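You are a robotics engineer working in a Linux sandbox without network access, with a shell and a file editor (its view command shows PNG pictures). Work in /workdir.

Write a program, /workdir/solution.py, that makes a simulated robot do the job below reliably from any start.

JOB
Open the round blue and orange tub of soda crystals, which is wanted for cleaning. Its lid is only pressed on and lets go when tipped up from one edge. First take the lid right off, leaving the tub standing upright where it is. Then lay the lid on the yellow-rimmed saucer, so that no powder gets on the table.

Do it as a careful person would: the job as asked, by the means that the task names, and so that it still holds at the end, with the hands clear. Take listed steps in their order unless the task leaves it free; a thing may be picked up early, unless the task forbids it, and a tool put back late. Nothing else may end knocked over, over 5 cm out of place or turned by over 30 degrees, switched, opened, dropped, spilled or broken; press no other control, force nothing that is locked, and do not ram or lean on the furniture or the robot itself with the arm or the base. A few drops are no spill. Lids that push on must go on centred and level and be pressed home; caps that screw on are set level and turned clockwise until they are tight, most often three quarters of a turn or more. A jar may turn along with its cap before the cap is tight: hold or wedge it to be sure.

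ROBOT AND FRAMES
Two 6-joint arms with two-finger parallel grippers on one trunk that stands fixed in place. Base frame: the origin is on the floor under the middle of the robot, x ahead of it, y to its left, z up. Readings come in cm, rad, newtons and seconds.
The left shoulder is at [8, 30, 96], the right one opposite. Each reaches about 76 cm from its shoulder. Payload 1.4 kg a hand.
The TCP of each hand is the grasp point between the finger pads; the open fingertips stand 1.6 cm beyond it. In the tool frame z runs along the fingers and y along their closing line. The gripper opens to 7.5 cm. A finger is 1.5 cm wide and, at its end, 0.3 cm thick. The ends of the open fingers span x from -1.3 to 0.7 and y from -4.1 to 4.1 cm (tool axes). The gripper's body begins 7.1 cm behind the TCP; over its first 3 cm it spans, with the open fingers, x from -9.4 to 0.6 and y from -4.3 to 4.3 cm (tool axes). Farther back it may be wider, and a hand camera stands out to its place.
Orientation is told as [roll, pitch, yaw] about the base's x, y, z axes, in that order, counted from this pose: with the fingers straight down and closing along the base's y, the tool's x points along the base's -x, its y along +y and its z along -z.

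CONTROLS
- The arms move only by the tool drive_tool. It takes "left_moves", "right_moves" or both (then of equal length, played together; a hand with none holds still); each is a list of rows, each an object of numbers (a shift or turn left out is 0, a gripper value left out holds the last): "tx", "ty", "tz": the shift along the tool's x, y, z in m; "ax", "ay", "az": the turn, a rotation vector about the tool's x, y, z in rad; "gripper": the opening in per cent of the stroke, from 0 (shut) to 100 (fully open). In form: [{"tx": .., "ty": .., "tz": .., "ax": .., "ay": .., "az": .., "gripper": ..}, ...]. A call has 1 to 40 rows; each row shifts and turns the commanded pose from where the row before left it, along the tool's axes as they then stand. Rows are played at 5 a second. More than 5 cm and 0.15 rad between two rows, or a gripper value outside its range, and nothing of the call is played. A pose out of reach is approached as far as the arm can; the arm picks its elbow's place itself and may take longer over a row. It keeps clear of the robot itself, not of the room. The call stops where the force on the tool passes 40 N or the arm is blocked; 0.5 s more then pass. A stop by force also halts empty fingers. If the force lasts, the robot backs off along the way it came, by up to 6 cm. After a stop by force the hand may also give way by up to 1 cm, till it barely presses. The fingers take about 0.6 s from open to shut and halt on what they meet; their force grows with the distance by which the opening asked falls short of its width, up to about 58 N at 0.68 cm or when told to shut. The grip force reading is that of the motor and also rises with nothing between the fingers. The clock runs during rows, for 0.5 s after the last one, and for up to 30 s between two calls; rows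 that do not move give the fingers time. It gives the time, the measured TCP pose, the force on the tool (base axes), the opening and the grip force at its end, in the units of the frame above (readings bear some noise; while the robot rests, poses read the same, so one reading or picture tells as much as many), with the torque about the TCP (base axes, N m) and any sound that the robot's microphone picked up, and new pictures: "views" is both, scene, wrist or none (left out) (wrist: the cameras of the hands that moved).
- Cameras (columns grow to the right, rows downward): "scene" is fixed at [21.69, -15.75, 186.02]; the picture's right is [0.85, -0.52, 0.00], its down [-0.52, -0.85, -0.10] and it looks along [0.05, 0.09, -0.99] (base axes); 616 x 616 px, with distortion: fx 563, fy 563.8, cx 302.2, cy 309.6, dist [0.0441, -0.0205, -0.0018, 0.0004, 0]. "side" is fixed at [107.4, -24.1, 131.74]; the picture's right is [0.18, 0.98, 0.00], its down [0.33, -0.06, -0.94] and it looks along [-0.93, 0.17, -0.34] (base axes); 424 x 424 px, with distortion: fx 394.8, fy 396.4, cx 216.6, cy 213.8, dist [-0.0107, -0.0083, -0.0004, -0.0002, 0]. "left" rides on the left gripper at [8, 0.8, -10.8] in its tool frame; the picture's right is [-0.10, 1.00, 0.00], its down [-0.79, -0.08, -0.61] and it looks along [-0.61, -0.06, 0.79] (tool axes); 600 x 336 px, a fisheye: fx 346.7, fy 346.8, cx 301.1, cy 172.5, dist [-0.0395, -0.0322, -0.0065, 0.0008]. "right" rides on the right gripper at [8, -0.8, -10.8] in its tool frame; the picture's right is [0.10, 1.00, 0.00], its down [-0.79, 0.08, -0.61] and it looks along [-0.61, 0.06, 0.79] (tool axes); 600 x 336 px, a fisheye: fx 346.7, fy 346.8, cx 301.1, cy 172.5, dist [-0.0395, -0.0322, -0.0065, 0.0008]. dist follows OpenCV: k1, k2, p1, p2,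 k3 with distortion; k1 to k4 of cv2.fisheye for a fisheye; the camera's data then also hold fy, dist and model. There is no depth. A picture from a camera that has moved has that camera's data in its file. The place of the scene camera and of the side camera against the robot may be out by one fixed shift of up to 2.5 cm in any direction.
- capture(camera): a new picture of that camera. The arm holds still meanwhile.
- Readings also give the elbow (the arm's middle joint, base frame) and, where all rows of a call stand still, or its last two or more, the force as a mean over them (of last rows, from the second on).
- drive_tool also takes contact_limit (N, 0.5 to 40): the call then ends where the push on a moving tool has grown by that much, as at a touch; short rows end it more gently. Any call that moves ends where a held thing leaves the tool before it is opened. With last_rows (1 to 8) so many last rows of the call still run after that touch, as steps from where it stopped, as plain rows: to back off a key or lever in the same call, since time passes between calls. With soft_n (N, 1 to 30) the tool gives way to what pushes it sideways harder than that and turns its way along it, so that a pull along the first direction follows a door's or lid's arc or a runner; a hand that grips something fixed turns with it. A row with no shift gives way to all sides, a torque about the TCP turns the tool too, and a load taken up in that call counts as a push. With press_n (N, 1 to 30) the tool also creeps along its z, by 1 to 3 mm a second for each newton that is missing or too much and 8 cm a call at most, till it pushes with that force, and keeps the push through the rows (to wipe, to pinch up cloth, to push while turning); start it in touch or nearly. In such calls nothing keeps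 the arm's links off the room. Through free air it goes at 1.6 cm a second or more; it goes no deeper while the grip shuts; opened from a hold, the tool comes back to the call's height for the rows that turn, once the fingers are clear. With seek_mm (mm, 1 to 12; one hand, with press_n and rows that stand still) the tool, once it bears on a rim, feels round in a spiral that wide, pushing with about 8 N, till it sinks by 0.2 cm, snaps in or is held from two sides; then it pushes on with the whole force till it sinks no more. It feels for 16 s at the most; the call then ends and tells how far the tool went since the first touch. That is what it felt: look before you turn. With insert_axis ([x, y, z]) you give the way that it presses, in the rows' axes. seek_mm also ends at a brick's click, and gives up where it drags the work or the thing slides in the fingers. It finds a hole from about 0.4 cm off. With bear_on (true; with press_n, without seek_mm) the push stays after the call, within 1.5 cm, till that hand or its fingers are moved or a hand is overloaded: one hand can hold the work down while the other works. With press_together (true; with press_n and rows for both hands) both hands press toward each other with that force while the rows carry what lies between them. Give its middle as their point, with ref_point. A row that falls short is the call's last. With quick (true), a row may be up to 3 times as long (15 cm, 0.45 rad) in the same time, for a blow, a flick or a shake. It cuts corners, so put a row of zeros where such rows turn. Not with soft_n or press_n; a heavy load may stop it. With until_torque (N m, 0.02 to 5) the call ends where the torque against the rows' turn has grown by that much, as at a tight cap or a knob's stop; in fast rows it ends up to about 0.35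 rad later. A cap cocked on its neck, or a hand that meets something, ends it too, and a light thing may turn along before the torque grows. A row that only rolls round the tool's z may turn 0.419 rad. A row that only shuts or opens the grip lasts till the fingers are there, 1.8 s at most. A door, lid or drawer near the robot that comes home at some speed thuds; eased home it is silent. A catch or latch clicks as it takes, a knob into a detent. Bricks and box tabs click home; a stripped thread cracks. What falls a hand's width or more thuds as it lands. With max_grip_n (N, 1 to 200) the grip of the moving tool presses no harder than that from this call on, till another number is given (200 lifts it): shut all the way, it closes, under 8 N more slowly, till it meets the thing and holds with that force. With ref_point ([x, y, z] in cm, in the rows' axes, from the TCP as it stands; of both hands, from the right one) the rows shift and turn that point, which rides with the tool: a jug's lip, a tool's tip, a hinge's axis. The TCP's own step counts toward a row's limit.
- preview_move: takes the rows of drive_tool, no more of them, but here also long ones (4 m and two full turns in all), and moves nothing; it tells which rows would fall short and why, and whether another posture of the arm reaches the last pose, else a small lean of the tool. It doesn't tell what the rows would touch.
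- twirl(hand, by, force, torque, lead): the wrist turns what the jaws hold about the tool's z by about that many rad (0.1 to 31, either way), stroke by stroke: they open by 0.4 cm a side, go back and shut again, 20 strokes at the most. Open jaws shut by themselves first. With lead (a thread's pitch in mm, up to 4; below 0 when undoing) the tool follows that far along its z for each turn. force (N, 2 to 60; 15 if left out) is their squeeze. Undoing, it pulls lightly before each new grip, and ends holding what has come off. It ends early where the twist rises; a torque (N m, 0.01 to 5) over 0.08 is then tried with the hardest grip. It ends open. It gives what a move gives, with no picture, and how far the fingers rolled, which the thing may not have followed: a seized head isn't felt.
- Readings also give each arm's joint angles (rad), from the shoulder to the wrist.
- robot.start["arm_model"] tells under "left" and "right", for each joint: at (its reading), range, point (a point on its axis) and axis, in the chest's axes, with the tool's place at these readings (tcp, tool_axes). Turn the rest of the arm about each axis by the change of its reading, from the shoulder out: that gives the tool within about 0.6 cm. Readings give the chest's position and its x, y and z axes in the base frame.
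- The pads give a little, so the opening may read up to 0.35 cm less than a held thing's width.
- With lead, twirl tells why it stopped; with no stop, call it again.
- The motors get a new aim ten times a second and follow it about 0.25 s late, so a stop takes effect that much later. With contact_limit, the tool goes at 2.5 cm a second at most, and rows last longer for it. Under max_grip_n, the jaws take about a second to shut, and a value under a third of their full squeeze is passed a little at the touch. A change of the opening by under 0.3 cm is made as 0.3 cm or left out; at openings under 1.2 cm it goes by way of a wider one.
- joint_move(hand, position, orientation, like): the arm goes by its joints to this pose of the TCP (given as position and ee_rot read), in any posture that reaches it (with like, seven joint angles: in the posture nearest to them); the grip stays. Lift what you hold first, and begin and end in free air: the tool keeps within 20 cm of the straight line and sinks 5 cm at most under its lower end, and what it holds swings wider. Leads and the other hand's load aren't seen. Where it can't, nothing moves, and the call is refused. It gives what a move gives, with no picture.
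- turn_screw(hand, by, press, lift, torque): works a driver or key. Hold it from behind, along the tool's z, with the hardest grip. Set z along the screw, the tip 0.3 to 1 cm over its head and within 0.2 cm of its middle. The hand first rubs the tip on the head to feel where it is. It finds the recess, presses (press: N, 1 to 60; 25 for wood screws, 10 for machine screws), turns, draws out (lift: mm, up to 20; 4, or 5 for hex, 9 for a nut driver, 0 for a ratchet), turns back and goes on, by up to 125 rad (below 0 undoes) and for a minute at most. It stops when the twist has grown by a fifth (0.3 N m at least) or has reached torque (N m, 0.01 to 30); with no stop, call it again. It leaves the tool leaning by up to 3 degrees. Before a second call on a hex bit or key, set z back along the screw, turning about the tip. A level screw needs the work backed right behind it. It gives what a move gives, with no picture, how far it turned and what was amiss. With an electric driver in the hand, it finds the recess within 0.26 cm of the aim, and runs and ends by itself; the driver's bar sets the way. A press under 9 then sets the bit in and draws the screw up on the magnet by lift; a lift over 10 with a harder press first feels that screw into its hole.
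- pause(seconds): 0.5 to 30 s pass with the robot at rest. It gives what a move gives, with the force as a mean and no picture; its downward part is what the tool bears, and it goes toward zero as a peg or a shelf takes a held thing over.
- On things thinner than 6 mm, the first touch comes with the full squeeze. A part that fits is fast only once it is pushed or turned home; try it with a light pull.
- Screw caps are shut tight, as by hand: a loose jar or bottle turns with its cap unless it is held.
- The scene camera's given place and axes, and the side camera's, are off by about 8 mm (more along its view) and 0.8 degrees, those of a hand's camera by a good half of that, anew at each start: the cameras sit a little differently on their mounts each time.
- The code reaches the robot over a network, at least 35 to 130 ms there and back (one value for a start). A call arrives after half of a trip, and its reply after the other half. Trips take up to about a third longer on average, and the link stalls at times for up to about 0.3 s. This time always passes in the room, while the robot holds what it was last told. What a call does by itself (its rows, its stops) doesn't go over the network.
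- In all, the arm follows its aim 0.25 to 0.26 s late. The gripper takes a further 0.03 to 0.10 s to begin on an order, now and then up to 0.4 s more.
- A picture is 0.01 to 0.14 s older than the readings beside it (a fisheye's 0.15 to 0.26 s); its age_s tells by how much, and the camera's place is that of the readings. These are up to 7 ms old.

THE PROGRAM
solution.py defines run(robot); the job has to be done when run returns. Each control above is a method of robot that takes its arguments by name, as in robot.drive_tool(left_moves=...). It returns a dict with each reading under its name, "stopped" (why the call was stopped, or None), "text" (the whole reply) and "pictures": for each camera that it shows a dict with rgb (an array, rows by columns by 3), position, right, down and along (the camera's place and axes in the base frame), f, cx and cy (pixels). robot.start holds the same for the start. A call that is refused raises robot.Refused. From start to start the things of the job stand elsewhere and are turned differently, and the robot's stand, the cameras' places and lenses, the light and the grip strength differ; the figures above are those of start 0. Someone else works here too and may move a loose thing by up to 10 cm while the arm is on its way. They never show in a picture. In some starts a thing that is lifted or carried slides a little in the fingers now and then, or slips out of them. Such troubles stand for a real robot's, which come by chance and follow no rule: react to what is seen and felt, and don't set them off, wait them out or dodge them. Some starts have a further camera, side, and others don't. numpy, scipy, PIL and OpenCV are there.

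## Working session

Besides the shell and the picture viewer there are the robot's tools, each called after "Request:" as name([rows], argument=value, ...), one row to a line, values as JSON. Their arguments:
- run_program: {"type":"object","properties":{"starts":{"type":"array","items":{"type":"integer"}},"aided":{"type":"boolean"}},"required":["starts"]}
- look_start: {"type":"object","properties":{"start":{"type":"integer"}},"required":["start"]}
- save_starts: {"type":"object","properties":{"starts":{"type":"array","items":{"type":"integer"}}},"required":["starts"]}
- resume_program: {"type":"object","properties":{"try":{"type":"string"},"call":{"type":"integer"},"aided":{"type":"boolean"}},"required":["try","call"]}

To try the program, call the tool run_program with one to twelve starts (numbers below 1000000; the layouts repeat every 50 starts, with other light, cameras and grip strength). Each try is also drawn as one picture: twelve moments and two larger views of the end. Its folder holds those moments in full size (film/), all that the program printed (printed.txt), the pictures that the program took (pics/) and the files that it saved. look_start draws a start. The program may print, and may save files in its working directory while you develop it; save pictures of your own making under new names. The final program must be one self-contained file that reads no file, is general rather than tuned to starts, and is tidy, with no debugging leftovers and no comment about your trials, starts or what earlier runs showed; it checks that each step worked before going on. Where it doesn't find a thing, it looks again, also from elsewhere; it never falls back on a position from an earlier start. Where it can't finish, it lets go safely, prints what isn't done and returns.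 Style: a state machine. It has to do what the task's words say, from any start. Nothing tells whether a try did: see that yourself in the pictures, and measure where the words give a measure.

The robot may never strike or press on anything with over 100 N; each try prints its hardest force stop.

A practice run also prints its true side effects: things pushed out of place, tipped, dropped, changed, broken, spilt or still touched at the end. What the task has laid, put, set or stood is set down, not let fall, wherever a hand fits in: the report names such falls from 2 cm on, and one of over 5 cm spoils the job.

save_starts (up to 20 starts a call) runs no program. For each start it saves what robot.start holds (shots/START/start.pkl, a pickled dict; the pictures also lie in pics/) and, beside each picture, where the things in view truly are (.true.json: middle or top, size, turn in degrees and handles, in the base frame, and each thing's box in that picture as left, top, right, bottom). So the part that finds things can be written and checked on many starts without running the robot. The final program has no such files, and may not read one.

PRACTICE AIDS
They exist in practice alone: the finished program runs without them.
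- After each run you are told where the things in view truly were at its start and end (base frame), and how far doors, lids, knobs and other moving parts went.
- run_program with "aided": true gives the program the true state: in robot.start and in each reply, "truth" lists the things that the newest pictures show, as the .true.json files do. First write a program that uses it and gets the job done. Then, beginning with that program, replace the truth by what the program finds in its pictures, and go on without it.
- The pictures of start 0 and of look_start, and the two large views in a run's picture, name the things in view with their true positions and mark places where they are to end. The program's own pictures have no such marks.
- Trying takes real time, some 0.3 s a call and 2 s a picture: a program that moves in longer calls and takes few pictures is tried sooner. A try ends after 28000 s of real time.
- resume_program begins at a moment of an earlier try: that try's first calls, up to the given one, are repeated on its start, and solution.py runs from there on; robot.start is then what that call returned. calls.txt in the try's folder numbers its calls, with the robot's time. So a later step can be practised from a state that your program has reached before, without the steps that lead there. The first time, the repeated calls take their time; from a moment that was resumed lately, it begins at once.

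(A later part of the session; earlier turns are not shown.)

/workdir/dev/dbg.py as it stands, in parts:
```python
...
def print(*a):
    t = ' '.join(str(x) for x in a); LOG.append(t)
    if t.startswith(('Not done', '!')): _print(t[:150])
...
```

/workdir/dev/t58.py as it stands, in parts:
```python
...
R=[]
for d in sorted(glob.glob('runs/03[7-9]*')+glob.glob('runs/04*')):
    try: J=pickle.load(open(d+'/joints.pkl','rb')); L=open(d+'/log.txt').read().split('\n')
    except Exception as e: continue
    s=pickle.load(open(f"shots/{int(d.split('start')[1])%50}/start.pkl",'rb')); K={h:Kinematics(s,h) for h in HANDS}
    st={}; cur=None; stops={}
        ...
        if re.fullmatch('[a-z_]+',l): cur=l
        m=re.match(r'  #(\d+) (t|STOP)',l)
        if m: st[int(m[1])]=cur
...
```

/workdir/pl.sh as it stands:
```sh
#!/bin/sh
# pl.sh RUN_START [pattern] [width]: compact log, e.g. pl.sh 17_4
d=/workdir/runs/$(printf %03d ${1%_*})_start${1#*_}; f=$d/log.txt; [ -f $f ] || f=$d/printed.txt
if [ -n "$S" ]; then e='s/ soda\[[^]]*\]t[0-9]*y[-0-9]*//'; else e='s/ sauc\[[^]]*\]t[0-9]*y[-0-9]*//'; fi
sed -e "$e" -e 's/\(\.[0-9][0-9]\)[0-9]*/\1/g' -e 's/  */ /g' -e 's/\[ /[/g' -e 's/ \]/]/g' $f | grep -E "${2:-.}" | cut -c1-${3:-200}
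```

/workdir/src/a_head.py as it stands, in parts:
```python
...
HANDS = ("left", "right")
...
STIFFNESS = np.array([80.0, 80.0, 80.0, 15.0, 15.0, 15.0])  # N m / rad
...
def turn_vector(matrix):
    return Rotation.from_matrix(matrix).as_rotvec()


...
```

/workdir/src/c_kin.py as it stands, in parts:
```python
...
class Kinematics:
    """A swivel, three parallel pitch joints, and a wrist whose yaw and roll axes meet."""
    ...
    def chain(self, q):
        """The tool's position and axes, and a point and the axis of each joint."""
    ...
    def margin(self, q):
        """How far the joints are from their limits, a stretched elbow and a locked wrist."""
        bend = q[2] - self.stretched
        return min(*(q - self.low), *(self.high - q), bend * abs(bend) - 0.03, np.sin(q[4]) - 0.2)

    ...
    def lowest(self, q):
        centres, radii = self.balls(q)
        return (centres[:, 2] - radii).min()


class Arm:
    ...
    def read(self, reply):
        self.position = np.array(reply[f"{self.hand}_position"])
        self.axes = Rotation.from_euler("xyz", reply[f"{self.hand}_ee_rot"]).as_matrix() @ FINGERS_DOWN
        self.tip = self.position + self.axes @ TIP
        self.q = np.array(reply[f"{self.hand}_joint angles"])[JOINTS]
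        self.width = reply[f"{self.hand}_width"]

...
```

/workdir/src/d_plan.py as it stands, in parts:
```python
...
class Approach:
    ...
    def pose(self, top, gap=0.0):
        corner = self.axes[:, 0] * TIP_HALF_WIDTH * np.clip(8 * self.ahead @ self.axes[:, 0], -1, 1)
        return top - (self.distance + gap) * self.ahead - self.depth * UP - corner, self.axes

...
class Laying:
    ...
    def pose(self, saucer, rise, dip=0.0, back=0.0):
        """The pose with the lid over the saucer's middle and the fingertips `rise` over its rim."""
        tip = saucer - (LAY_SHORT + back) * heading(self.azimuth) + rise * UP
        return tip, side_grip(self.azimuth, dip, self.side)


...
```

```bash
cd /workdir && cat dev/dv.py; grep -h STOP runs/0[34]*/log.txt | cut -c1-330 | sed -e 's/#[0-9]* //' | sed -e 's/[0-9.]\+/N/g' | sort | uniq -c | sort -rn | head -20
```

```text
import pickle,json,time,glob,sys,os
for f in ('a_head','b_vis','c_kin'): exec(open(f'/workdir/src/{f}.py').read())
np.set_printoptions(precision=2,suppress=True,linewidth=170)
def load_pic(path):
    d=json.load(open(path[:-4]+'.json')); d['rgb']=cv2.imread(path)[:,:,::-1]; return d
def draw(p,outline,top,normal,scale=1.5,col=(0,255,0),im=None):
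    if im is None:
        im=p.rgb[:,:,::-1].copy(); im[p.hidden>0]=im[p.hidden>0]*0.7+[60,0,60]
        im=cv2.resize(im.astype(np.uint8),None,fx=scale,fy=scale,interpolation=cv2.INTER_CUBIC)
    for pts,_,_,keep,_ in outline(p.position,top,normal):
        for u in p.project(pts[keep]): cv2.circle(im,tuple(np.round((u+.5)*scale-.5).astype(int)),1,col,-1)
    return im
def grid(ims,n,out='/workdir/v/a.png'):
    H=max(i.shape[0] for i in ims); W=max(i.shape[1] for i in ims)
    ims=[np.pad(i,((0,H-i.shape[0]),(0,W-i.shape[1]),(0,0))) for i in ims]
    while len(ims)%n: ims.append(ims[0]*0)
    cv2.imwrite(out,np.vstack([np.hstack(ims[k:k+n]) for k in range(0,len(ims),n)]))

def unpack(d):
    p=Picture.__new__(Picture); p.__dict__.update(d); p.rgb=cv2.imdecode(d['rgb'],1).astype(np.float32); p.hidden=cv2.imdecode(d['hidden'],0); p.channels={}; p.darkest=p.rgb.min(2); return p
def load_fits(run):
    a,_,b=str(run).partition("_"); return pickle.load(open(glob.glob(f"/workdir/runs/{int(a):03d}_start{b or chr(42)}/fits.pkl")[0],"rb"))
     13   STOP stopped in row N (left hand): the arm was blocked (hand on something outside); the commanded pose is now the measured one []
      1   STOP stopped in row N (right hand): the held thing left the tool; the commanded pose is now the measured one []
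      1   STOP stopped in row N (left hand): the held thing left the tool; the commanded pose is now the measured one []
```

```bash
cd /workdir && python3 dev/t58.py | cut -c1-120
```

```text
     F155.1 F(-1.2)191.7 lag  7.0 cmin0.0036 bend0.06 041_53 194 l pry 1
     F 63.0 F(-1.2) 96.5 lag  6.9 cmin0.0068 bend0.06 041_53 190 l pry 0
     F 62.6 F(-1.2) 74.0 lag  6.3 cmin0.0065 bend0.27 042_153 42 l pry 1
     F 58.9 F(-1.2) 71.6 lag  5.8 cmin0.0062 bend0.26 042_103 38 l pry 1
     F 58.7 F(-1.2) 68.0 lag  6.6 cmin0.0063 bend0.22 041_53 100 l pry 1
     F 50.5 F(-1.2) 63.4 lag  6.5 cmin0.0063 bend0.28 042_53 36 l pry 1
     F 48.8 F(-1.2) 63.7 lag  4.1 cmin0.0067 bend0.22 041_53 31 l pry 1
     F 44.3 F(-1.2) 70.2 lag  2.7 cmin0.0065 bend0.09 041_53 166 l pry 0
     F 44.1 F(-1.2) 59.2 lag  6.7 cmin0.0065 bend0.06 041_53 192 l pry 0
     F 41.2 F(-1.2) 59.9 lag  6.5 cmin0.0079 bend0.21 041_53 96 l pry 0
STOP F 39.4 F(-1.2) 37.5 lag  9.2 cmin0.0134 bend0.23 040_2 84 l pry 1
     F 37.4 F(-1.2) 51.5 lag  6.5 cmin0.0091 bend0.32 042_3 102 l pry 0
     F 37.3 F(-1.2) 53.3 lag  6.2 cmin0.0095 bend0.39 042_3 75 l pry 1
     F 37.0 F(-1.2) 55.3 lag  6.5 cmin0.0082 bend0.22 041_53 98 l pry 0
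     F 36.6 F(-1.2) 49.3 lag  5.7 cmin0.0084 bend0.26 042_153 36 l pry 1
     F 36.6 F(-1.2) 55.3 lag  5.5 cmin0.0083 bend0.25 042_103 34 l pry 0
STOP F 36.5 F(-1.2) 30.4 lag  7.1 cmin0.0087 bend0.41 040_2 119 l pry 0
     F 36.5 F(-1.2) 30.4 lag  7.1 cmin0.0087 bend0.41 040_2 117 l pry 1
     F 36.3 F(-1.2) 50.3 lag  6.6 cmin0.0093 bend0.32 042_3 100 l pry 1
STOP F 36.1 F(-1.2) 27.7 lag  6.2 cmin0.0076 bend0.33 040_2 153 l pry 0
     F 36.1 F(-1.2) 27.7 lag  6.2 cmin0.0076 bend0.33 040_2 151 l pry 1
     F 35.7 F(-1.2) 54.6 lag  5.7 cmin0.0083 bend0.26 042_103 36 l pry 0
STOP F 35.2 F(-1.2) 32.4 lag  9.0 cmin0.0144 bend0.32 042_2 118 l pry 0
     F 35.2 F(-1.2) 32.4 lag  9.0 cmin0.0144 bend0.32 042_2 116 l pry 1
     F 35.1 F(-1.2) 36.2 lag  8.9 cmin0.0162 bend0.26 042_153 83 l pry 0
     F 35.0 F(-1.2) 50.6 lag  5.9 cmin0.0068 bend0.28 037_3 24 l pry 0
     F 35.0 F(-1.2) 48.3 lag  6.9 cmin0.0100 bend0.43 042_103 90 l pry 1
     F 35.0 F(-1.2) 56.9 lag  2.5 cmin0.0065 bend0.11 041_53 162 l pry 1
     F 34.8 F(-1.2) 54.4 lag  5.2 cmin0.0086 bend0.25 041_53 66 l pry 1
     F 34.5 F(-1.2) 47.3 lag  7.0 cmin0.0102 bend0.42 042_103 92 l pry 0
     F 34.3 F(-1.2) 53.1 lag  4.9 cmin0.0090 bend0.22 041_53 29 l pry 0
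     F 33.4 F(-1.2) 34.9 lag  8.9 cmin0.0165 bend0.26 042_153 81 l pry 1
     F 33.3 F(-1.2) 49.4 lag  6.1 cmin0.0103 bend0.38 042_3 77 l pry 0
     F 33.1 F(-1.2) 50.6 lag  6.4 cmin0.0079 bend0.24 041_53 94 l pry 1
     F 33.0 F(-1.2) 51.0 lag  5.5 cmin0.0079 bend0.27 042_103 32 l pry 1
STOP F 32.8 F(-1.2) 31.4 lag  7.8 cmin0.0130 bend0.27 040_2 53 l pry 1
     F 32.8 F(-1.2) 46.8 lag  5.6 cmin0.0084 bend0.28 042_153 38 l pry 0
     F 32.7 F(-1.2) 50.7 lag  4.8 cmin0.0090 bend0.22 041_53 27 l pry 0
     F 32.6 F(-1.2) 46.6 lag  5.7 cmin0.0083 bend0.28 042_153 40 l pry 0
     F 32.3 F(-1.2) 50.0 lag  4.8 cmin0.0097 bend0.20 041_53 25 l pry 1
     F 32.0 F(-1.2) 26.6 lag  5.7 cmin0.0114 bend0.25 041_52 55 l pry 0
     F 30.9 F(-1.2) 49.6 lag  5.2 cmin0.0084 bend0.26 041_53 70 l pry 0
     F 30.8 F(-1.2) 26.6 lag  1.3 cmin0.0114 bend0.47 041_53 78 l clamp 1
     F 30.4 F(-1.2) 42.0 lag  4.1 cmin0.0068 bend0.26 041_53 72 l pry 1
     F 30.2 F(-1.2) 32.5 lag  8.4 cmin0.0259 bend0.44 040_21 29 l pry 0
     F 30.0 F(-1.2) 43.8 lag  5.7 cmin0.0078 bend0.31 041_3 44 l pry 1
     F 29.9 F(-1.2) 48.3 lag  5.0 cmin0.0083 bend0.26 041_53 68 l pry 0
     F 29.9 F(-1.2) 24.8 lag  8.4 cmin0.0146 bend0.32 042_2 115 l clamp 1
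     F 29.8 F(-1.2) 32.1 lag  8.3 cmin0.0261 bend0.44 040_21 27 l pry 1
     F 29.6 F(-1.2) 31.7 lag  8.5 cmin0.0162 bend0.29 042_153 85 l pry 1
     F 29.4 F(-1.2) 45.6 lag  6.2 cmin0.0107 bend0.39 042_3 79 l pry 0
     F 28.4 F(-1.2) 28.5 lag  8.6 cmin0.0171 bend0.26 042_153 80 l clamp 1
     F 28.0 F(-1.2) 51.6 lag  4.8 cmin0.0070 bend0.21 041_53 132 l pry 1
STOP F 27.9 F(-1.2) 27.0 lag  8.1 cmin0.0152 bend0.41 042_2 82 l pry 1
     F 27.6 F(-1.2) 29.4 lag  7.7 cmin0.0260 bend0.44 040_21 31 l pry 1
     F 27.6 F(-1.2) 46.7 lag  2.6 cmin0.0075 bend0.08 041_53 164 l pry 0
     F 27.5 F(-1.2) 43.1 lag  5.8 cmin0.0088 bend0.31 041_3 48 l pry 0
     F 27.3 F(-1.2) 37.6 lag  6.9 cmin0.0105 bend0.43 042_103 89 l clamp 1
     F 27.3 F(-1.2) 35.7 lag  6.1 cmin0.0102 bend0.30 042_3 99 l clamp 1
     F 27.0 F(-1.2) 39.4 lag  6.6 cmin0.0106 bend0.44 042_103 94 l pry 1
     F 26.3 F(-1.2) 29.6 lag 11.5 cmin0.0452 bend1.90 038_4 75 l pry 1
     F 25.1 F(-1.2) 27.8 lag 11.2 cmin0.0448 bend1.90 038_4 77 l pry 0
STOP F 23.8 F(-1.2) 21.0 lag  7.0 cmin0.0128 bend0.38 042_2 29 l pry 0
     F 23.0 F(-1.2) 26.6 lag 10.5 cmin0.0451 bend1.92 038_4 54 l pry 0
STOP F 22.5 F(-1.2) 20.6 lag  7.2 cmin0.0131 bend0.37 041_52 23 l pry 1
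     F 22.2 F(-1.2) 23.8 lag 10.3 cmin0.0676 bend1.83 039_74 80 l pry 1
     F 22.0 F(-1.2) 25.4 lag 10.4 cmin0.0452 bend1.92 038_4 52 l pry 0
     F 20.8 F(-1.2) 23.7 lag 10.3 cmin0.0456 bend1.92 038_4 50 l pry 1
STOP F 18.8 F(-1.2) 15.9 lag  5.6 cmin0.0127 bend0.34 042_102 25 l pry 0
STOP F 18.6 F(-1.2) 14.6 lag  6.5 cmin0.0129 bend0.37 037_2 25 l pry 0
STOP F 18.1 F(-1.2) 15.6 lag  7.0 cmin0.0137 bend0.38 040_2 25 l pry 0
     F 17.1 F(-1.2) 17.9 lag 10.4 cmin0.0479 bend1.57 038_5 59 l pry 0
     F 16.9 F(-1.2) 17.9 lag 10.4 cmin0.0480 bend1.57 038_5 57 l pry 1
     F 15.7 F(-1.2) 16.6 lag 10.4 cmin0.0451 bend1.52 041_8 83 l pry 1
```

```bash
cd /workdir && cat > dev/t59.py <<'E'
exec(open('dev/dv.py').read())
import re
R=[]
for d in sorted(glob.glob('runs/03[7-9]*')+glob.glob('runs/04*')):
    try: J=pickle.load(open(d+'/joints.pkl','rb')); L=open(d+'/log.txt').read().split('\n')
    except Exception as e: continue
    s=pickle.load(open(f"shots/{int(d.split('start')[1])%50}/start.pkl",'rb')); K={h:Kinematics(s,h) for h in HANDS}
    st={}; cur=None; stops={}
    for l in L:
        if re.fullmatch('[a-z_]+',l): cur=l
        m=re.match(r'  #(\d+) (t|STOP)',l)
        if m: st[int(m[1])]=cur
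        if m and 'blocked' in l: stops[int(m[1])]='left' if 'left hand' in l else 'right'
    for j in J:
        if st.get(j['n']) not in('clamp','pry'): continue
        k=K[j['hand']]; stop=stops.get(j['n'])==j['hand']
        if j['n'] in stops and not stop: continue
        aim=j['path'][-1] if len(j['path']) else j['aim0']; q=j['q0'] if stop else j['q']
        p,a=k.pose(q); P,A=k.pose(aim)
        R.append((stop,d[5:].replace('_start','_'),j['n'],j['hand'][0],st[j['n']],q[2]-k.stretched,aim[2]-k.stretched,aim-q,np.linalg.norm(P-p),np.linalg.norm(turn_vector(A@a.T)),j['F'],j['q']-j['q0'],k.margin(aim),aim))
pickle.dump(R,open('dev/stops.pkl','wb'))
def sh(r): print('STOP' if r[0] else '    ',*r[1:5],f'b{r[5]:.2f} B{r[6]:.2f}',r[7],f'lag{r[8]:.1f} rot{r[9]:.2f} F{np.round(r[10])} m{r[12]:.2f}')
for r in R:
    if r[0]: sh(r)
print()
for key in (lambda r:-r[9],lambda r:-np.abs(r[7][3:]).max(),lambda r:-np.abs(r[7][:3]).max(),lambda r:r[6]):
    for r in sorted([r for r in R if not r[0]],key=key)[:6]: sh(r)
    print()
E
python3 dev/t59.py
```

```text
STOP 037_2 25 l pry b0.37 B0.36 [ 0.07 -0.01 -0.01  0.01 -0.07  0.01] lag6.5 rot0.14 F[-10.   7.   1.] m0.10
STOP 040_2 25 l pry b0.38 B0.36 [ 0.07 -0.02 -0.02 -0.01 -0.07  0.  ] lag7.0 rot0.15 F[-8.  6.  0.] m0.10
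STOP 040_2 53 l pry b0.27 B0.27 [ 0.07 -0.04 -0.   -0.05 -0.06 -0.01] lag7.8 rot0.16 F[-2.  3. -1.] m0.04
STOP 040_2 84 l pry b0.23 B0.20 [ 0.08 -0.05 -0.03 -0.04 -0.08 -0.01] lag9.2 rot0.19 F[-10.   8.   1.] m0.01
STOP 040_2 119 l pry b0.41 B0.39 [ 0.05 -0.04 -0.03 -0.04 -0.06 -0.  ] lag7.1 rot0.15 F[-3.  4.  0.] m0.12
STOP 040_2 153 l pry b0.33 B0.33 [ 0.05 -0.04 -0.01 -0.02 -0.07  0.  ] lag6.2 rot0.14 F[-6.  4.  1.] m0.08
STOP 041_52 23 l pry b0.37 B0.35 [ 0.07 -0.02 -0.02 -0.02 -0.07 -0.  ] lag7.2 rot0.15 F[-8.  7.  0.] m0.09
STOP 042_102 25 l pry b0.34 B0.34 [ 0.05 -0.02 -0.   -0.02 -0.06  0.  ] lag5.6 rot0.12 F[-4.  5. -1.] m0.08
STOP 042_2 29 l pry b0.38 B0.36 [ 0.07 -0.01 -0.02 -0.03 -0.07  0.  ] lag7.0 rot0.15 F[-5.  6.  0.] m0.10
STOP 042_2 82 l pry b0.41 B0.39 [ 0.08 -0.03 -0.01 -0.03 -0.07 -0.  ] lag8.1 rot0.17 F[-9.  7.  1.] m0.12
STOP 042_2 118 l pry b0.32 B0.30 [ 0.09 -0.03 -0.02 -0.02 -0.09  0.01] lag9.0 rot0.19 F[-10.   7.   1.] m0.06

     037_0 79 l pry b2.27 B2.24 [ 0.13 -0.02 -0.02 -0.03 -0.24  0.01] lag9.5 rot0.37 F[ 7. 22. -4.] m0.21
     037_0 81 l pry b2.27 B2.26 [ 0.12  0.01 -0.   -0.01 -0.25  0.02] lag9.4 rot0.37 F[ 7. 23.  2.] m0.21
     037_0 77 l pry b2.27 B2.24 [ 0.13 -0.02 -0.03 -0.04 -0.23  0.01] lag9.6 rot0.37 F[ 5. 24. -8.] m0.21
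     038_4 77 l pry b1.90 B1.84 [ 0.12 -0.02 -0.05 -0.06 -0.22  0.01] lag11.2 rot0.36 F[ 5. 23. -4.] m0.38
     038_4 75 l pry b1.90 B1.84 [ 0.13 -0.03 -0.06 -0.06 -0.2   0.  ] lag11.5 rot0.36 F[ 4. 24. -6.] m0.38
     037_0 76 l clamp b2.27 B2.26 [ 0.13  0.   -0.01  0.02 -0.23  0.01] lag9.3 rot0.36 F[ 6. 24.  0.] m0.21

     037_0 81 l pry b2.27 B2.26 [ 0.12  0.01 -0.   -0.01 -0.25  0.02] lag9.4 rot0.37 F[ 7. 23.  2.] m0.21
     037_0 79 l pry b2.27 B2.24 [ 0.13 -0.02 -0.02 -0.03 -0.24  0.01] lag9.5 rot0.37 F[ 7. 22. -4.] m0.21
     037_0 77 l pry b2.27 B2.24 [ 0.13 -0.02 -0.03 -0.04 -0.23  0.01] lag9.6 rot0.37 F[ 5. 24. -8.] m0.21
     037_0 76 l clamp b2.27 B2.26 [ 0.13  0.   -0.01  0.02 -0.23  0.01] lag9.3 rot0.36 F[ 6. 24.  0.] m0.21
     038_4 77 l pry b1.90 B1.84 [ 0.12 -0.02 -0.05 -0.06 -0.22  0.01] lag11.2 rot0.36 F[ 5. 23. -4.] m0.38
     038_4 79 l pry b1.90 B1.87 [ 0.12  0.02 -0.03 -0.02 -0.22  0.02] lag10.1 rot0.34 F[ 6. 20.  4.] m0.45

     039_66 56 l pry b1.54 B1.51 [ 0.13 -0.02 -0.03 -0.01 -0.14  0.  ] lag10.2 rot0.28 F[ 2. 21. -3.] m0.27
     039_66 53 l clamp b1.55 B1.53 [ 0.13  0.01 -0.02  0.02 -0.13  0.  ] lag9.9 rot0.27 F[-1. 22.  1.] m0.27
     039_66 54 l pry b1.55 B1.51 [ 0.13 -0.02 -0.04 -0.03 -0.14  0.01] lag10.3 rot0.28 F[ 3. 20. -6.] m0.27
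     039_74 80 l pry b1.83 B1.80 [ 0.13 -0.03 -0.02 -0.06 -0.19  0.01] lag10.3 rot0.34 F[13. 15. -7.] m0.19
     039_74 82 l pry b1.82 B1.80 [ 0.13 -0.03 -0.02 -0.03 -0.19  0.01] lag10.2 rot0.33 F[11. 18. -4.] m0.19
     039_74 79 l clamp b1.83 B1.82 [ 0.13 -0.01 -0.    0.   -0.19  0.01] lag9.9 rot0.32 F[11. 19.  1.] m0.18

     041_53 188 l pry b0.08 B0.09 [ 0.06 -0.    0.01 -0.06 -0.09  0.  ] lag6.3 rot0.16 F[-4. 10.  0.] m-0.02
     041_53 190 l pry b0.06 B0.09 [ 0.06 -0.03  0.02 -0.04 -0.1   0.01] lag6.9 rot0.17 F[-0.  8.  0.] m-0.02
     041_53 192 l pry b0.06 B0.09 [ 0.06  0.    0.03 -0.05 -0.11  0.01] lag6.7 rot0.17 F[-2.  8.  2.] m-0.02
     041_53 187 l clamp b0.13 B0.11 [ 0.06  0.02 -0.02 -0.02 -0.09  0.01] lag5.9 rot0.15 F[ 1.  8. -0.] m-0.02
     041_53 194 l pry b0.06 B0.11 [ 0.06 -0.01  0.05  0.04 -0.1   0.01] lag7.0 rot0.18 F[ 6.  4. -0.] m-0.02
     041_53 186 l clamp b0.17 B0.11 [ 0.04  0.04 -0.06  0.02 -0.05  0.  ] lag4.0 rot0.09 F[-1.  5.  1.] m-0.02
```

```bash
cd /workdir && cat > dev/t60.py <<'E'
exec(open('dev/dv.py').read())
R=pickle.load(open('dev/stops.pkl','rb'))
K={}
for r in sorted(R,key=lambda r:(not r[0],r[1],r[2])):
    if r[3]!='l' or r[5]>0.5 or r[8]<5.5: continue
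    n=int(r[1].split('_')[1])%50
    if n not in K: K[n]=Kinematics(pickle.load(open(f'shots/{n}/start.pkl','rb')),'left')
    k=K[n]; aim=r[13]; q=aim-r[7]
    p,_,pts,ax=k.chain(q); lv=np.cross(ax,p-pts); lag=k.pose(aim)[0]-p; C=lv.T@(lv/STIFFNESS[:,None])/100
    w,V=np.linalg.eigh(C); V*=np.sign(V[0]); 
    if r[0] or r[4]=='pry': print('STOP' if r[0] else '    ',r[1],r[2],'q',q,'lag',lag.round(1),'Fe',(V.T@lag/w).round(0),w.round(3))
E
python3 dev/t60.py | cut -c1-170 | awk 'NR<=11 || NR%2'
```

```text
STOP 037_2 25 q [ 0.6   1.37  0.61 -0.57  1.   -1.42] lag [-4.5 -4.7  0.7] Fe [-17.  -7.  -1.] [0.01 0.92 1.37]
STOP 040_2 25 q [ 0.6   1.37  0.62 -0.58  0.99 -1.42] lag [-4.6 -4.7  2.5] Fe [-16.  -7.  -2.] [0.01 0.92 1.37]
STOP 040_2 53 q [ 0.6   1.43  0.51 -0.51  0.98 -1.41] lag [-4.9 -4.6  4.1] Fe [-32.  -7.  -3.] [0.01 0.93 1.38]
STOP 040_2 84 q [ 0.6   1.46  0.47 -0.52  0.98 -1.41] lag [-5.5 -4.9  5.5] Fe [-38.  -8.  -4.] [0.01 0.93 1.38]
STOP 040_2 119 q [ 0.64  1.38  0.65 -0.65  1.2  -1.52] lag [-3.5 -3.3  5.2] Fe [-36.  -5.  -4.] [0.01 0.93 1.4 ]
STOP 040_2 153 q [ 0.64  1.42  0.57 -0.6   1.19 -1.52] lag [-3.6 -3.5  3.7] Fe [-36.  -5.  -3.] [0.01 0.94 1.41]
STOP 041_52 23 q [ 0.6   1.37  0.61 -0.56  1.   -1.41] lag [-4.6 -4.6  2.9] Fe [-21.  -7.  -2.] [0.01 0.92 1.37]
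STOP 042_102 25 q [ 0.6   1.39  0.58 -0.55  1.   -1.42] lag [-3.6 -3.6  2.3] Fe [-18.  -6.  -2.] [0.01 0.92 1.37]
STOP 042_2 29 q [ 0.6   1.36  0.62 -0.56  1.   -1.42] lag [-4.6 -4.6  2.5] Fe [-23.  -7.  -2.] [0.01 0.92 1.37]
STOP 042_2 82 q [ 0.57  1.35  0.65 -0.56  0.96 -1.42] lag [-5.1 -5.2  3.5] Fe [-27.  -8.  -3.] [0.01 0.91 1.35]
STOP 042_2 118 q [ 0.57  1.39  0.56 -0.53  0.96 -1.44] lag [-5.9 -5.9  3.4] Fe [-34.  -9.  -2.] [0.01 0.92 1.36]
     037_3 22 q [ 0.57  1.36  0.52 -0.25  1.15 -1.28] lag [-3.5 -4.4  1.2] Fe [-25.  -6.   1.] [0.01 0.94 1.42]
     037_3 26 q [ 0.57  1.37  0.5  -0.21  1.16 -1.28] lag [-3.5 -4.3 -0.5] Fe [-22.  -6.  -0.] [0.01 0.94 1.41]
     040_2 117 q [ 0.64  1.38  0.65 -0.65  1.2  -1.52] lag [-3.5 -3.3  5.2] Fe [-36.  -5.  -4.] [0.01 0.93 1.4 ]
     040_21 27 q [ 0.37  1.32  0.68 -0.45  0.81 -1.42] lag [-4.7 -6.2  2.8] Fe [-28.  -9.   2.] [0.03 0.88 1.29]
     040_21 31 q [ 0.37  1.33  0.68 -0.43  0.82 -1.42] lag [-4.7 -6.1 -0.4] Fe [-26.  -9.  -0.] [0.03 0.88 1.29]
     041_21 23 q [ 0.36  1.32  0.68 -0.44  0.79 -1.42] lag [-4.4 -5.9  4.5] Fe [-24.  -8.   3.] [0.03 0.88 1.28]
     041_21 27 q [ 0.36  1.32  0.69 -0.43  0.8  -1.41] lag [-4.3 -5.9  1.5] Fe [-20.  -8.   1.] [0.03 0.88 1.28]
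     041_3 46 q [ 0.58  1.35  0.55 -0.25  1.16 -1.28] lag [-3.6 -4.5  0.5] Fe [-26.  -6.   0.] [0.01 0.94 1.41]
     041_3 50 q [ 0.58  1.35  0.56 -0.24  1.16 -1.28] lag [-3.4 -4.4  1. ] Fe [-20.  -6.   1.] [0.01 0.94 1.41]
     041_52 55 q [ 0.6   1.42  0.49 -0.5   1.   -1.42] lag [-3.9 -3.7  1.8] Fe [-31.  -6.  -1.] [0.01 0.93 1.39]
     041_53 96 q [ 0.56  1.4   0.45 -0.22  1.13 -1.27] lag [-3.7 -4.7  2.4] Fe [-41.  -6.   2.] [0.01 0.94 1.42]
     041_53 100 q [ 0.56  1.4   0.46 -0.26  1.14 -1.28] lag [-4.1 -4.8 -2.1] Fe [-58.  -7.  -2.] [0.01 0.94 1.42]
     041_53 190 q [ 0.59  1.46  0.3  -0.09  1.26 -1.29] lag [-3.9 -5.1  2.4] Fe [-63.  -7.   2.] [0.01 0.95 1.43]
     041_53 194 q [ 0.59  1.45  0.3  -0.16  1.27 -1.3 ] lag [-4.1 -4.9 -2.7] Fe [-155.   -7.   -2.] [0.   0.96 1.44]
     041_53 248 q [ 0.4   1.32  0.67 -0.4   0.68 -1.39] lag [-5.2 -6.2  3.6] Fe [-14. -10.   3.] [0.04 0.85 1.22]
     041_53 252 q [ 0.4   1.32  0.65 -0.39  0.69 -1.38] lag [-5.5 -6.2 -1.8] Fe [-16. -10.  -2.] [0.04 0.85 1.23]
     041_71 26 q [ 0.37  1.31  0.72 -0.5   0.82 -1.42] lag [-4.5 -6.3  2.8] Fe [-20.  -9.   2.] [0.03 0.88 1.29]
     042_102 23 q [ 0.6   1.39  0.58 -0.55  1.   -1.42] lag [-3.6 -3.6  2.3] Fe [-18.  -6.  -2.] [0.01 0.92 1.37]
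     042_103 34 q [ 0.57  1.37  0.49 -0.21  1.16 -1.27] lag [-3.1 -3.9  2.4] Fe [-36.  -5.   2.] [0.01 0.94 1.42]
     042_103 38 q [ 0.57  1.36  0.5  -0.25  1.19 -1.27] lag [-3.5 -4.1 -1.9] Fe [-59.  -6.  -1.] [0.01 0.94 1.42]
     042_103 92 q [ 0.54  1.29  0.66 -0.32  1.12 -1.28] lag [-4.2 -5.4  1.1] Fe [-34.  -7.   1.] [0.01 0.93 1.4 ]
     042_153 36 q [ 0.57  1.38  0.5  -0.23  1.13 -1.27] lag [-3.7 -4.3 -0.8] Fe [-36.  -6.  -1.] [0.01 0.94 1.41]
     042_153 40 q [ 0.57  1.37  0.52 -0.25  1.14 -1.26] lag [-3.6 -4.4 -0.4] Fe [-32.  -6.  -0.] [0.01 0.94 1.41]
     042_153 81 q [ 0.5   1.44  0.5  -0.45  0.91 -1.34] lag [-5.6 -6.5  2. ] Fe [-32.  -9.   1.] [0.02 0.92 1.35]
     042_153 85 q [ 0.5   1.44  0.53 -0.45  0.92 -1.33] lag [-5.5 -6.5 -0. ] Fe [-28.  -9.  -0.] [0.02 0.92 1.35]
     042_2 116 q [ 0.57  1.39  0.56 -0.53  0.96 -1.44] lag [-5.9 -5.9  3.4] Fe [-34.  -9.  -2.] [0.01 0.92 1.36]
     042_3 24 q [ 0.57  1.36  0.51 -0.22  1.16 -1.29] lag [-2.8 -3.8  3. ] Fe [-15.  -5.   2.] [0.01 0.94 1.41]
     042_3 77 q [ 0.55  1.31  0.62 -0.27  1.14 -1.28] lag [-3.3 -4.4  2.7] Fe [-33.  -6.   2.] [0.01 0.93 1.4 ]
     042_3 100 q [ 0.54  1.34  0.56 -0.28  1.1  -1.29] lag [-3.8 -4.9  2.5] Fe [-36.  -7.   2.] [0.01 0.93 1.4 ]
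     042_3 104 q [ 0.54  1.34  0.56 -0.25  1.1  -1.29] lag [-3.6 -4.6 -0.6] Fe [-16.  -6.  -0.] [0.01 0.93 1.4 ]
     042_52 25 q [ 0.6   1.36  0.62 -0.57  1.01 -1.44] lag [-4.8 -5.   1.3] Fe [-18.  -8.  -1.] [0.01 0.92 1.37]
     042_53 30 q [ 0.58  1.36  0.53 -0.24  1.16 -1.28] lag [-3.6 -4.6  1.8] Fe [-26.  -6.   1.] [0.01 0.94 1.42]
     042_53 34 q [ 0.58  1.35  0.54 -0.25  1.17 -1.27] lag [-3.6 -4.7  1.8] Fe [-25.  -6.   1.] [0.01 0.94 1.42]
```

```bash
cd /workdir && for d in runs/*; do f=$d/log.txt; [ -f $f ] || f=$d/printed.txt; c=$(grep -c "blocked" $f 2>/dev/null); if [ "${c:-0}" -gt 0 ]; then echo "$d $c $(ls $d/joints.pkl 2>/dev/null | wc -l) $(grep -o 'blocked ([^)]*)' $f | sort | uniq -c | tr '\n' ' ')"; fi; done; ls runs/042_start2 runs/042_start2/film; LEAN=0.03 python3 dev/t10.py 2 3 21
```

```text
runs/008_start7 2 0 
runs/009_start7 2 0 
runs/010_start7 2 0       1 blocked (hand on something outside) 
runs/013_start7 1 0       1 blocked (hand on something outside) 
runs/018_start5 2 1       2 blocked (hand on something outside) 
runs/020_start14 2 1       2 blocked (forearm on something outside) 
runs/020_start23 2 1       2 blocked (forearm on something outside) 
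runs/024_start29 3 1       3 blocked (forearm on something outside) 
runs/025_start29 4 1       4 blocked (hand on something outside) 
runs/025_start6 6 1       6 blocked (hand on something outside) 
runs/026_start2 6 1       6 blocked (hand on something outside) 
runs/026_start21 2 1       2 blocked (hand on something outside) 
runs/026_start6 2 1       2 blocked (hand on something outside) 
runs/027_start2 5 0 
runs/028_start2 4 0 
runs/031_start2 1 0       1 blocked (hand on something outside) 
runs/035_start2 4 1       4 blocked (hand on something outside) 
runs/037_start2 2 1       1 blocked (hand on something outside) 
runs/040_start2 10 1       5 blocked (hand on something outside) 
runs/041_start52 2 1       1 blocked (hand on something outside) 
runs/042_start102 2 1       1 blocked (hand on something outside) 
runs/042_start2 6 1       3 blocked (hand on something outside) 
runs/042_start2:
calls.txt
film
film.png
fits.pkl
joints.pkl
log.txt
pics
printed.txt
solution.py

runs/042_start2/film:
00_0s.png
01_20s.png
02_36s.png
03_60s.png
04_85s.png
05_114s.png
06_134s.png
07_160s.png
08_196s.png
09_232s.png
10_259s.png
11_307s.png
 2 [ 68. -23.] l p -88 h -68 d -3 s 1.0 m0.06 Q11 c5.5 lo3.2 ram123 | r p  92 h  54 d 36 s 0.0 m0.25 Q17 c0.8 lo5.2 ram132 | l h -68 d  2 s 1.0 m0.32 lay10 c0.2 1s
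 3 [ 69. -21.] l p -88 h -68 d -3 s 1.0 m0.07 Q13 c4.8 lo3.2 ram121 | r p  92 h  54 d 36 s 0.0 m0.13 Q16 c1.6 lo5.2 ram130 | l h -68 d  2 s 1.0 m0.34 lay-40 c0.2 1s
21 [ 72. -11.] l p -95 h -65 d -2 s 1.0 m0.24 Q13 c2.3 lo3.5 ram 31 | r p  85 h  55 d 28 s 0.0 m0.16 Q16 c1.5 lo3.1 ram 16 | r h -23 d  2 s 1.0 m0.41 lay50 c0.2 1s/workdir/dev/t10.py:7: RuntimeWarning: divide by zero encountered in scalar divide
  return f"{a.arm.hand[0]} p{np.degrees(azimuth_of(a.push+1e-3*a.ahead)):4.0f} h{np.degrees(azimuth_of(R[:,2])):4.0f} d{-np.degrees(np.arcsin(R[2,2])):3.0f} s{R[2,1]:4.1f} m{a.arm.kin.margin(q):.2f} Q{18/a.arm.kin.strain(q,q+g):.0f} c{a.hardship(lay):.1f} lo{lo:.1f} ram{rm.min():3.0f}"
```

```bash
cd /workdir && cat > dev/t61.py <<'E'
exec(open('dev/dv.py').read())
import re
for d in ['018_start5','024_start29','025_start29','025_start6','026_start2','026_start21','026_start6','035_start2']:
    d='runs/'+d; J=pickle.load(open(d+'/joints.pkl','rb')); L=open(d+'/log.txt').read().split('\n')
    s=pickle.load(open(f"shots/{int(d.split('start')[1])%50}/start.pkl",'rb')); K={h:Kinematics(s,h) for h in HANDS}
    stops={}
    for l in L:
        m=re.match(r'  #(\d+) STOP',l)
        if m and 'blocked' in l: stops[int(m[1])]='left' if 'left hand' in l else 'right'
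    for j in J:
        if stops.get(j['n'])!=j['hand']: continue
        k=K[j['hand']]; aim=j['path'][-1] if len(j['path']) else j['aim0']; q=j['q0']
        p,_,pts,ax=k.chain(q); lv=np.cross(ax,p-pts); lag=k.pose(aim)[0]-p; C=lv.T@(lv/STIFFNESS[:,None])/100
        w,V=np.linalg.eigh(C); V*=np.sign(V[0])
        print(d[5:],j['n'],j['hand'][0],'q',q,'lag',lag.round(1),'Fe',(V.T@lag/w).round(0),w.round(3),f'lo{k.lowest(q):.1f}')
E
python3 dev/t61.py; ./pl.sh 42_2 . 230 | sed -n '/^clamp/,/^recover/p' | grep -v -E "fit| cap" | head -24; head -50 dev/e2[0-9].py 2>/dev/null | grep -i -E "block|==>" | head; cat runs/027_start2/printed.txt | cut -c1-200 | head -30
```

```text
018_start5 28 l q [ 0.72  0.85  1.84 -1.31  0.9  -1.4 ] lag [-6.8 -3.7 -8.2] Fe [-19. -11.  -9.] [0.05 0.65 0.98] lo90.7
024_start29 84 l q [ 0.55  1.19  1.16 -1.06  0.47 -1.3 ] lag [ -6.6  -4.3 -11. ] Fe [-10.  -9. -12.] [0.07 0.71 0.97] lo89.5
024_start29 127 l q [ 0.55  1.23  1.07 -1.15  0.48 -1.19] lag [ -6.3  -5.  -11. ] Fe [ -9.  -9. -12.] [0.07 0.71 0.97] lo89.6
024_start29 152 l q [ 0.55  1.29  0.95 -1.26  0.5  -1.09] lag [-5.2 -5.2 -7.8] Fe [-3. -9. -9.] [0.08 0.71 0.97] lo89.5
025_start29 34 l q [ 0.52  1.16  1.16 -0.91  0.95  1.75] lag [-10.7  -8.9  -1.4] Fe [ -0. -20.  -2.] [0.08 0.7  0.95] lo91.1
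025_start29 67 l q [ 0.5   1.27  0.82 -0.63  0.4  -1.28] lag [-9.5 -7.4  0.1] Fe [-11. -16.  -1.] [0.08 0.74 1.01] lo92.9
025_start6 20 l q [ 0.12  0.83  0.94  0.61  1.   -0.52] lag [ -5.8 -11.5  -3.9] Fe [  5. -19.  -6.] [0.17 0.64 0.82] lo93.8
025_start6 46 l q [ 0.1   0.85  0.89  0.63  0.98 -0.52] lag [-4.3 -9.1 -3.5] Fe [  6. -15.  -5.] [0.17 0.64 0.82] lo94.1
025_start6 99 l q [ 0.1   0.94  0.77  0.7   0.99 -0.53] lag [-3.9 -9.2 -1.9] Fe [  4. -15.  -3.] [0.18 0.65 0.82] lo93.0
026_start2 19 l q [ 0.61  1.37  0.49 -0.33  1.04 -1.35] lag [-6.2 -6.3 -1.2] Fe [-64.  -9.   1.] [0.01 0.93 1.4 ] lo95.3
026_start2 44 l q [ 0.6   1.44  0.45 -0.47  1.02 -1.42] lag [-5.9 -6.4 -2.4] Fe [-48.  -9.   2.] [0.01 0.93 1.39] lo94.3
026_start2 92 l q [ 0.64  1.26  0.7  -0.44  1.19 -1.34] lag [-5.2 -5.8 -1.1] Fe [-54.  -8.   1.] [0.01 0.93 1.41] lo95.4
026_start21 27 l q [ 0.37  1.33  0.68 -0.47  0.82 -1.41] lag [-7.3 -9.3 -0.8] Fe [-47. -13.  -1.] [0.03 0.88 1.29] lo92.5
026_start6 24 r q [ 0.41  1.21  0.94 -0.59  0.76 -1.38] lag [-8.6 10.  -0.1] Fe [-31. -16.  -1.] [0.04 0.83 1.22] lo92.1
035_start2 28 l q [ 0.61  1.38  0.6  -0.57  1.   -1.42] lag [-5.5 -5.6  1.3] Fe [-28.  -8.  -1.] [0.01 0.92 1.37] lo93.5
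035_start2 59 l q [ 0.6   1.43  0.49 -0.5   1.   -1.41] lag [-6.1 -5.9  2.8] Fe [-40.  -9.  -2.] [0.01 0.93 1.38] lo93.8
clamp
 locate [66.29 -24.18 102.51]
 #13 t26 | l [66.53 -16.72 100.1] e[0.02 0.29 0.97] w1.26 F[-11 8 2] m0.27 soda[67.5,-23.2,94.0]t0y-27 lid[67.5,-23.2,99.2]t0y-27
 locate [66.03 -24.51 102.55]
 #15 t27 | l [66.17 -17.25 99.39] e[0.08 0.03 -0.55] w1.26 F[6 -3 -1] m0.28 soda[67.5,-23.2,94.0]t0y-27 lid[67.5,-23.2,99.2]t0y-27
 locate [68. -22.8 99.81]
 #17 t29 | r [64.5 -27.75 95.9] e[-0.03 -0.23 0.56] w7.51 F[-8 0 -2] m0.20 soda[67.5,-23.2,94.0]t0y-27 lid[67.5,-23.2,99.2]t0y-27
 #18 t30 | l [66.29 -17.88 100.48] e[-0.02 0.27 1.27] w1.26 F[0 0 0] m0.20 | r [64.98 -26.83 95.86] e[-0.06 -0.1 0.51] w7.51 F[-8 1 -2] m0.16 soda[67.5,-23.2,94.0]t0y-27 lid[67.5,-23.2,99.2]t0y-27
 #19 t31 | l [66.31 -17.99 99.43] e[0.09 0.27 0.98] w1.26 F[-6 6 2] m0.21 soda[67.5,-23.2,94.0]t0y-27 lid[67.5,-23.2,99.2]t0y-27
 #20 t32 | l [66.31 -17.98 100.07] e[0.05 0.04 -0.75] w1.26 F[0 0 -2] m0.20 soda[67.5,-23.2,94.0]t0y-27 lid[67.5,-23.2,99.2]t0y-27
 #21 t34 | l [66.16 -18.05 99.19] e[-0.07 0. 0.6] w1.26 F[-5 4 1] m0.21 soda[67.5,-23.2,94.0]t0y-27 lid[67.5,-23.2,99.2]t0y-27
 #22 t35 | l [66.52 -18.56 99.95] e[0.2 0.54 0.87] w1.26 F[-8 7 2] m0.13 | r [65.32 -26.43 95.83] e[-0.26 -0.27 0.47] w7.51 F[-2 -2 1] m0.10 soda[67.6,-23.3,94.0]t0y-28 lid[67.6,-23.3,99.2]t0y-28
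 #23 t36 | l [66.47 -18.77 100.] e[1.49 1.84 1.08] w1.26 F[4 1 1] m0.12 | r [65.32 -26.07 95.6] e[0.26 -1.74 0.63] w7.51 F[8 -5 2] m0.10 soda[67.6,-23.3,94.0]t0y-28 lid[67.6,-23.3,99.2]t0y-28
 #24 t37 | l [66.33 -18.92 100.04] e[2.72 3.15 1.29] w1.26 F[7 2 2] m0.12 | r [65.33 -25.93 95.34] e[0.83 -3.39 0.75] w7.51 F[-12 -4 -3] m0.09 soda[67.6,-23.3,94.0]t0y-28 lid[67.6,-23.3,99.2]t0y-28
 #25 t38 | l [66.21 -19.1 100.09] e[4. 4.39 1.52] w1.26 F[6 5 -1] m0.12 | r [65.37 -25.76 95.03] e[1.49 -4.97 0.78] w7.51 F[0 -8 2] m0.10 soda[67.7,-23.3,94.0]t0y-28 lid[67.7,-23.3,99.2]t0y-28
 #26 t38 | l [66.18 -19.15 100.05] e[4.33 4.68 1.52] w1.26 F[1 9 1] m0.12 | r [65.4 -25.74 94.69] e[1.68 -5.39 0.53] w7.51 F[-10 -6 -1] m0.09 soda[67.7,-23.3,94.0]t0y-28 lid[67.7,-23.3,99.2]t0y-28
 SQUEEZE 9.75 [(array([-0., -9., -1.]), 0.78), (array([-0., 10., -1.]), 0.59)]
pry
 #27 t40 | l [66.25 -19.07 100.43] e[4.58 4.57 -2.51] w1.78 F[-11 17 0] m0.11 soda[67.7,-23.4,94.0]t0y-28 lid[67.7,-23.4,99.2]t0y-28
 #29 STOP stopped in row 1 (left hand): the arm was blocked (hand on something outside); the commanded pose is now the measured one []
 #29 t41 | l [66.87 -18.49 100.19] e[-0.01 -0.02 0.] w3.37 F[-5 6 0] m0.12 soda[67.8,-23.5,94.0]t0y-27 lid[67.8,-23.5,99.3]t0y-29
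 lid_gap 0.11
! pry: stopped in row 1 (left hand): the arm was blocked (hand on s
recover
same f 10.0 stopped in row 1 (left hand): the arm was blocked (hand on something outsid lag 6.7 dq [ 0.07  0.    0.01  0.03 -0.08  0.01] q2 0.49 F [10.  1.  2.] T [0.09, 0.18, -0.07] Fr [ 4. -8.  3.] 
nowrist f 12.0 stopped in row 1 (left hand): the arm was blocked (hand on something outsid lag 6.8 dq [ 0.07  0.01 -0.02  0.02 -0.06  0.  ] q2 0.53 F [11.  3. -0.] T [0.1, 0.07, -0.14] Fr [  2. -10.  
lowswivel f 11.0 stopped in row 1 (left hand): the arm was blocked (hand on something outsid lag 5.0 dq [ 0.05 -0.01  0.01  0.   -0.08  0.  ] q2 0.55 F [ 8.  2. -0.] T [0.09, 0.15, 0.03] Fr [-1. -9.  
climit f 8.0 stopped in row 1 (left hand): the arm was blocked (hand on something outsid lag 4.9 dq [ 0.05 -0.   -0.    0.02 -0.05  0.  ] q2 0.57 F [10. -1. -1.] T [0.08, 0.16, -0.01] Fr [-1. -7.  1.]
quick f 12.0 stopped in row 1 (left hand): the arm was blocked (hand on something outsid lag 7.8 dq [ 0.08  0.01 -0.02  0.03 -0.09  0.01] q2 0.61 F [-4. 13.  1.] T [0.05, -0.07, 0.0] Fr [-9. -8.  1.] 
```

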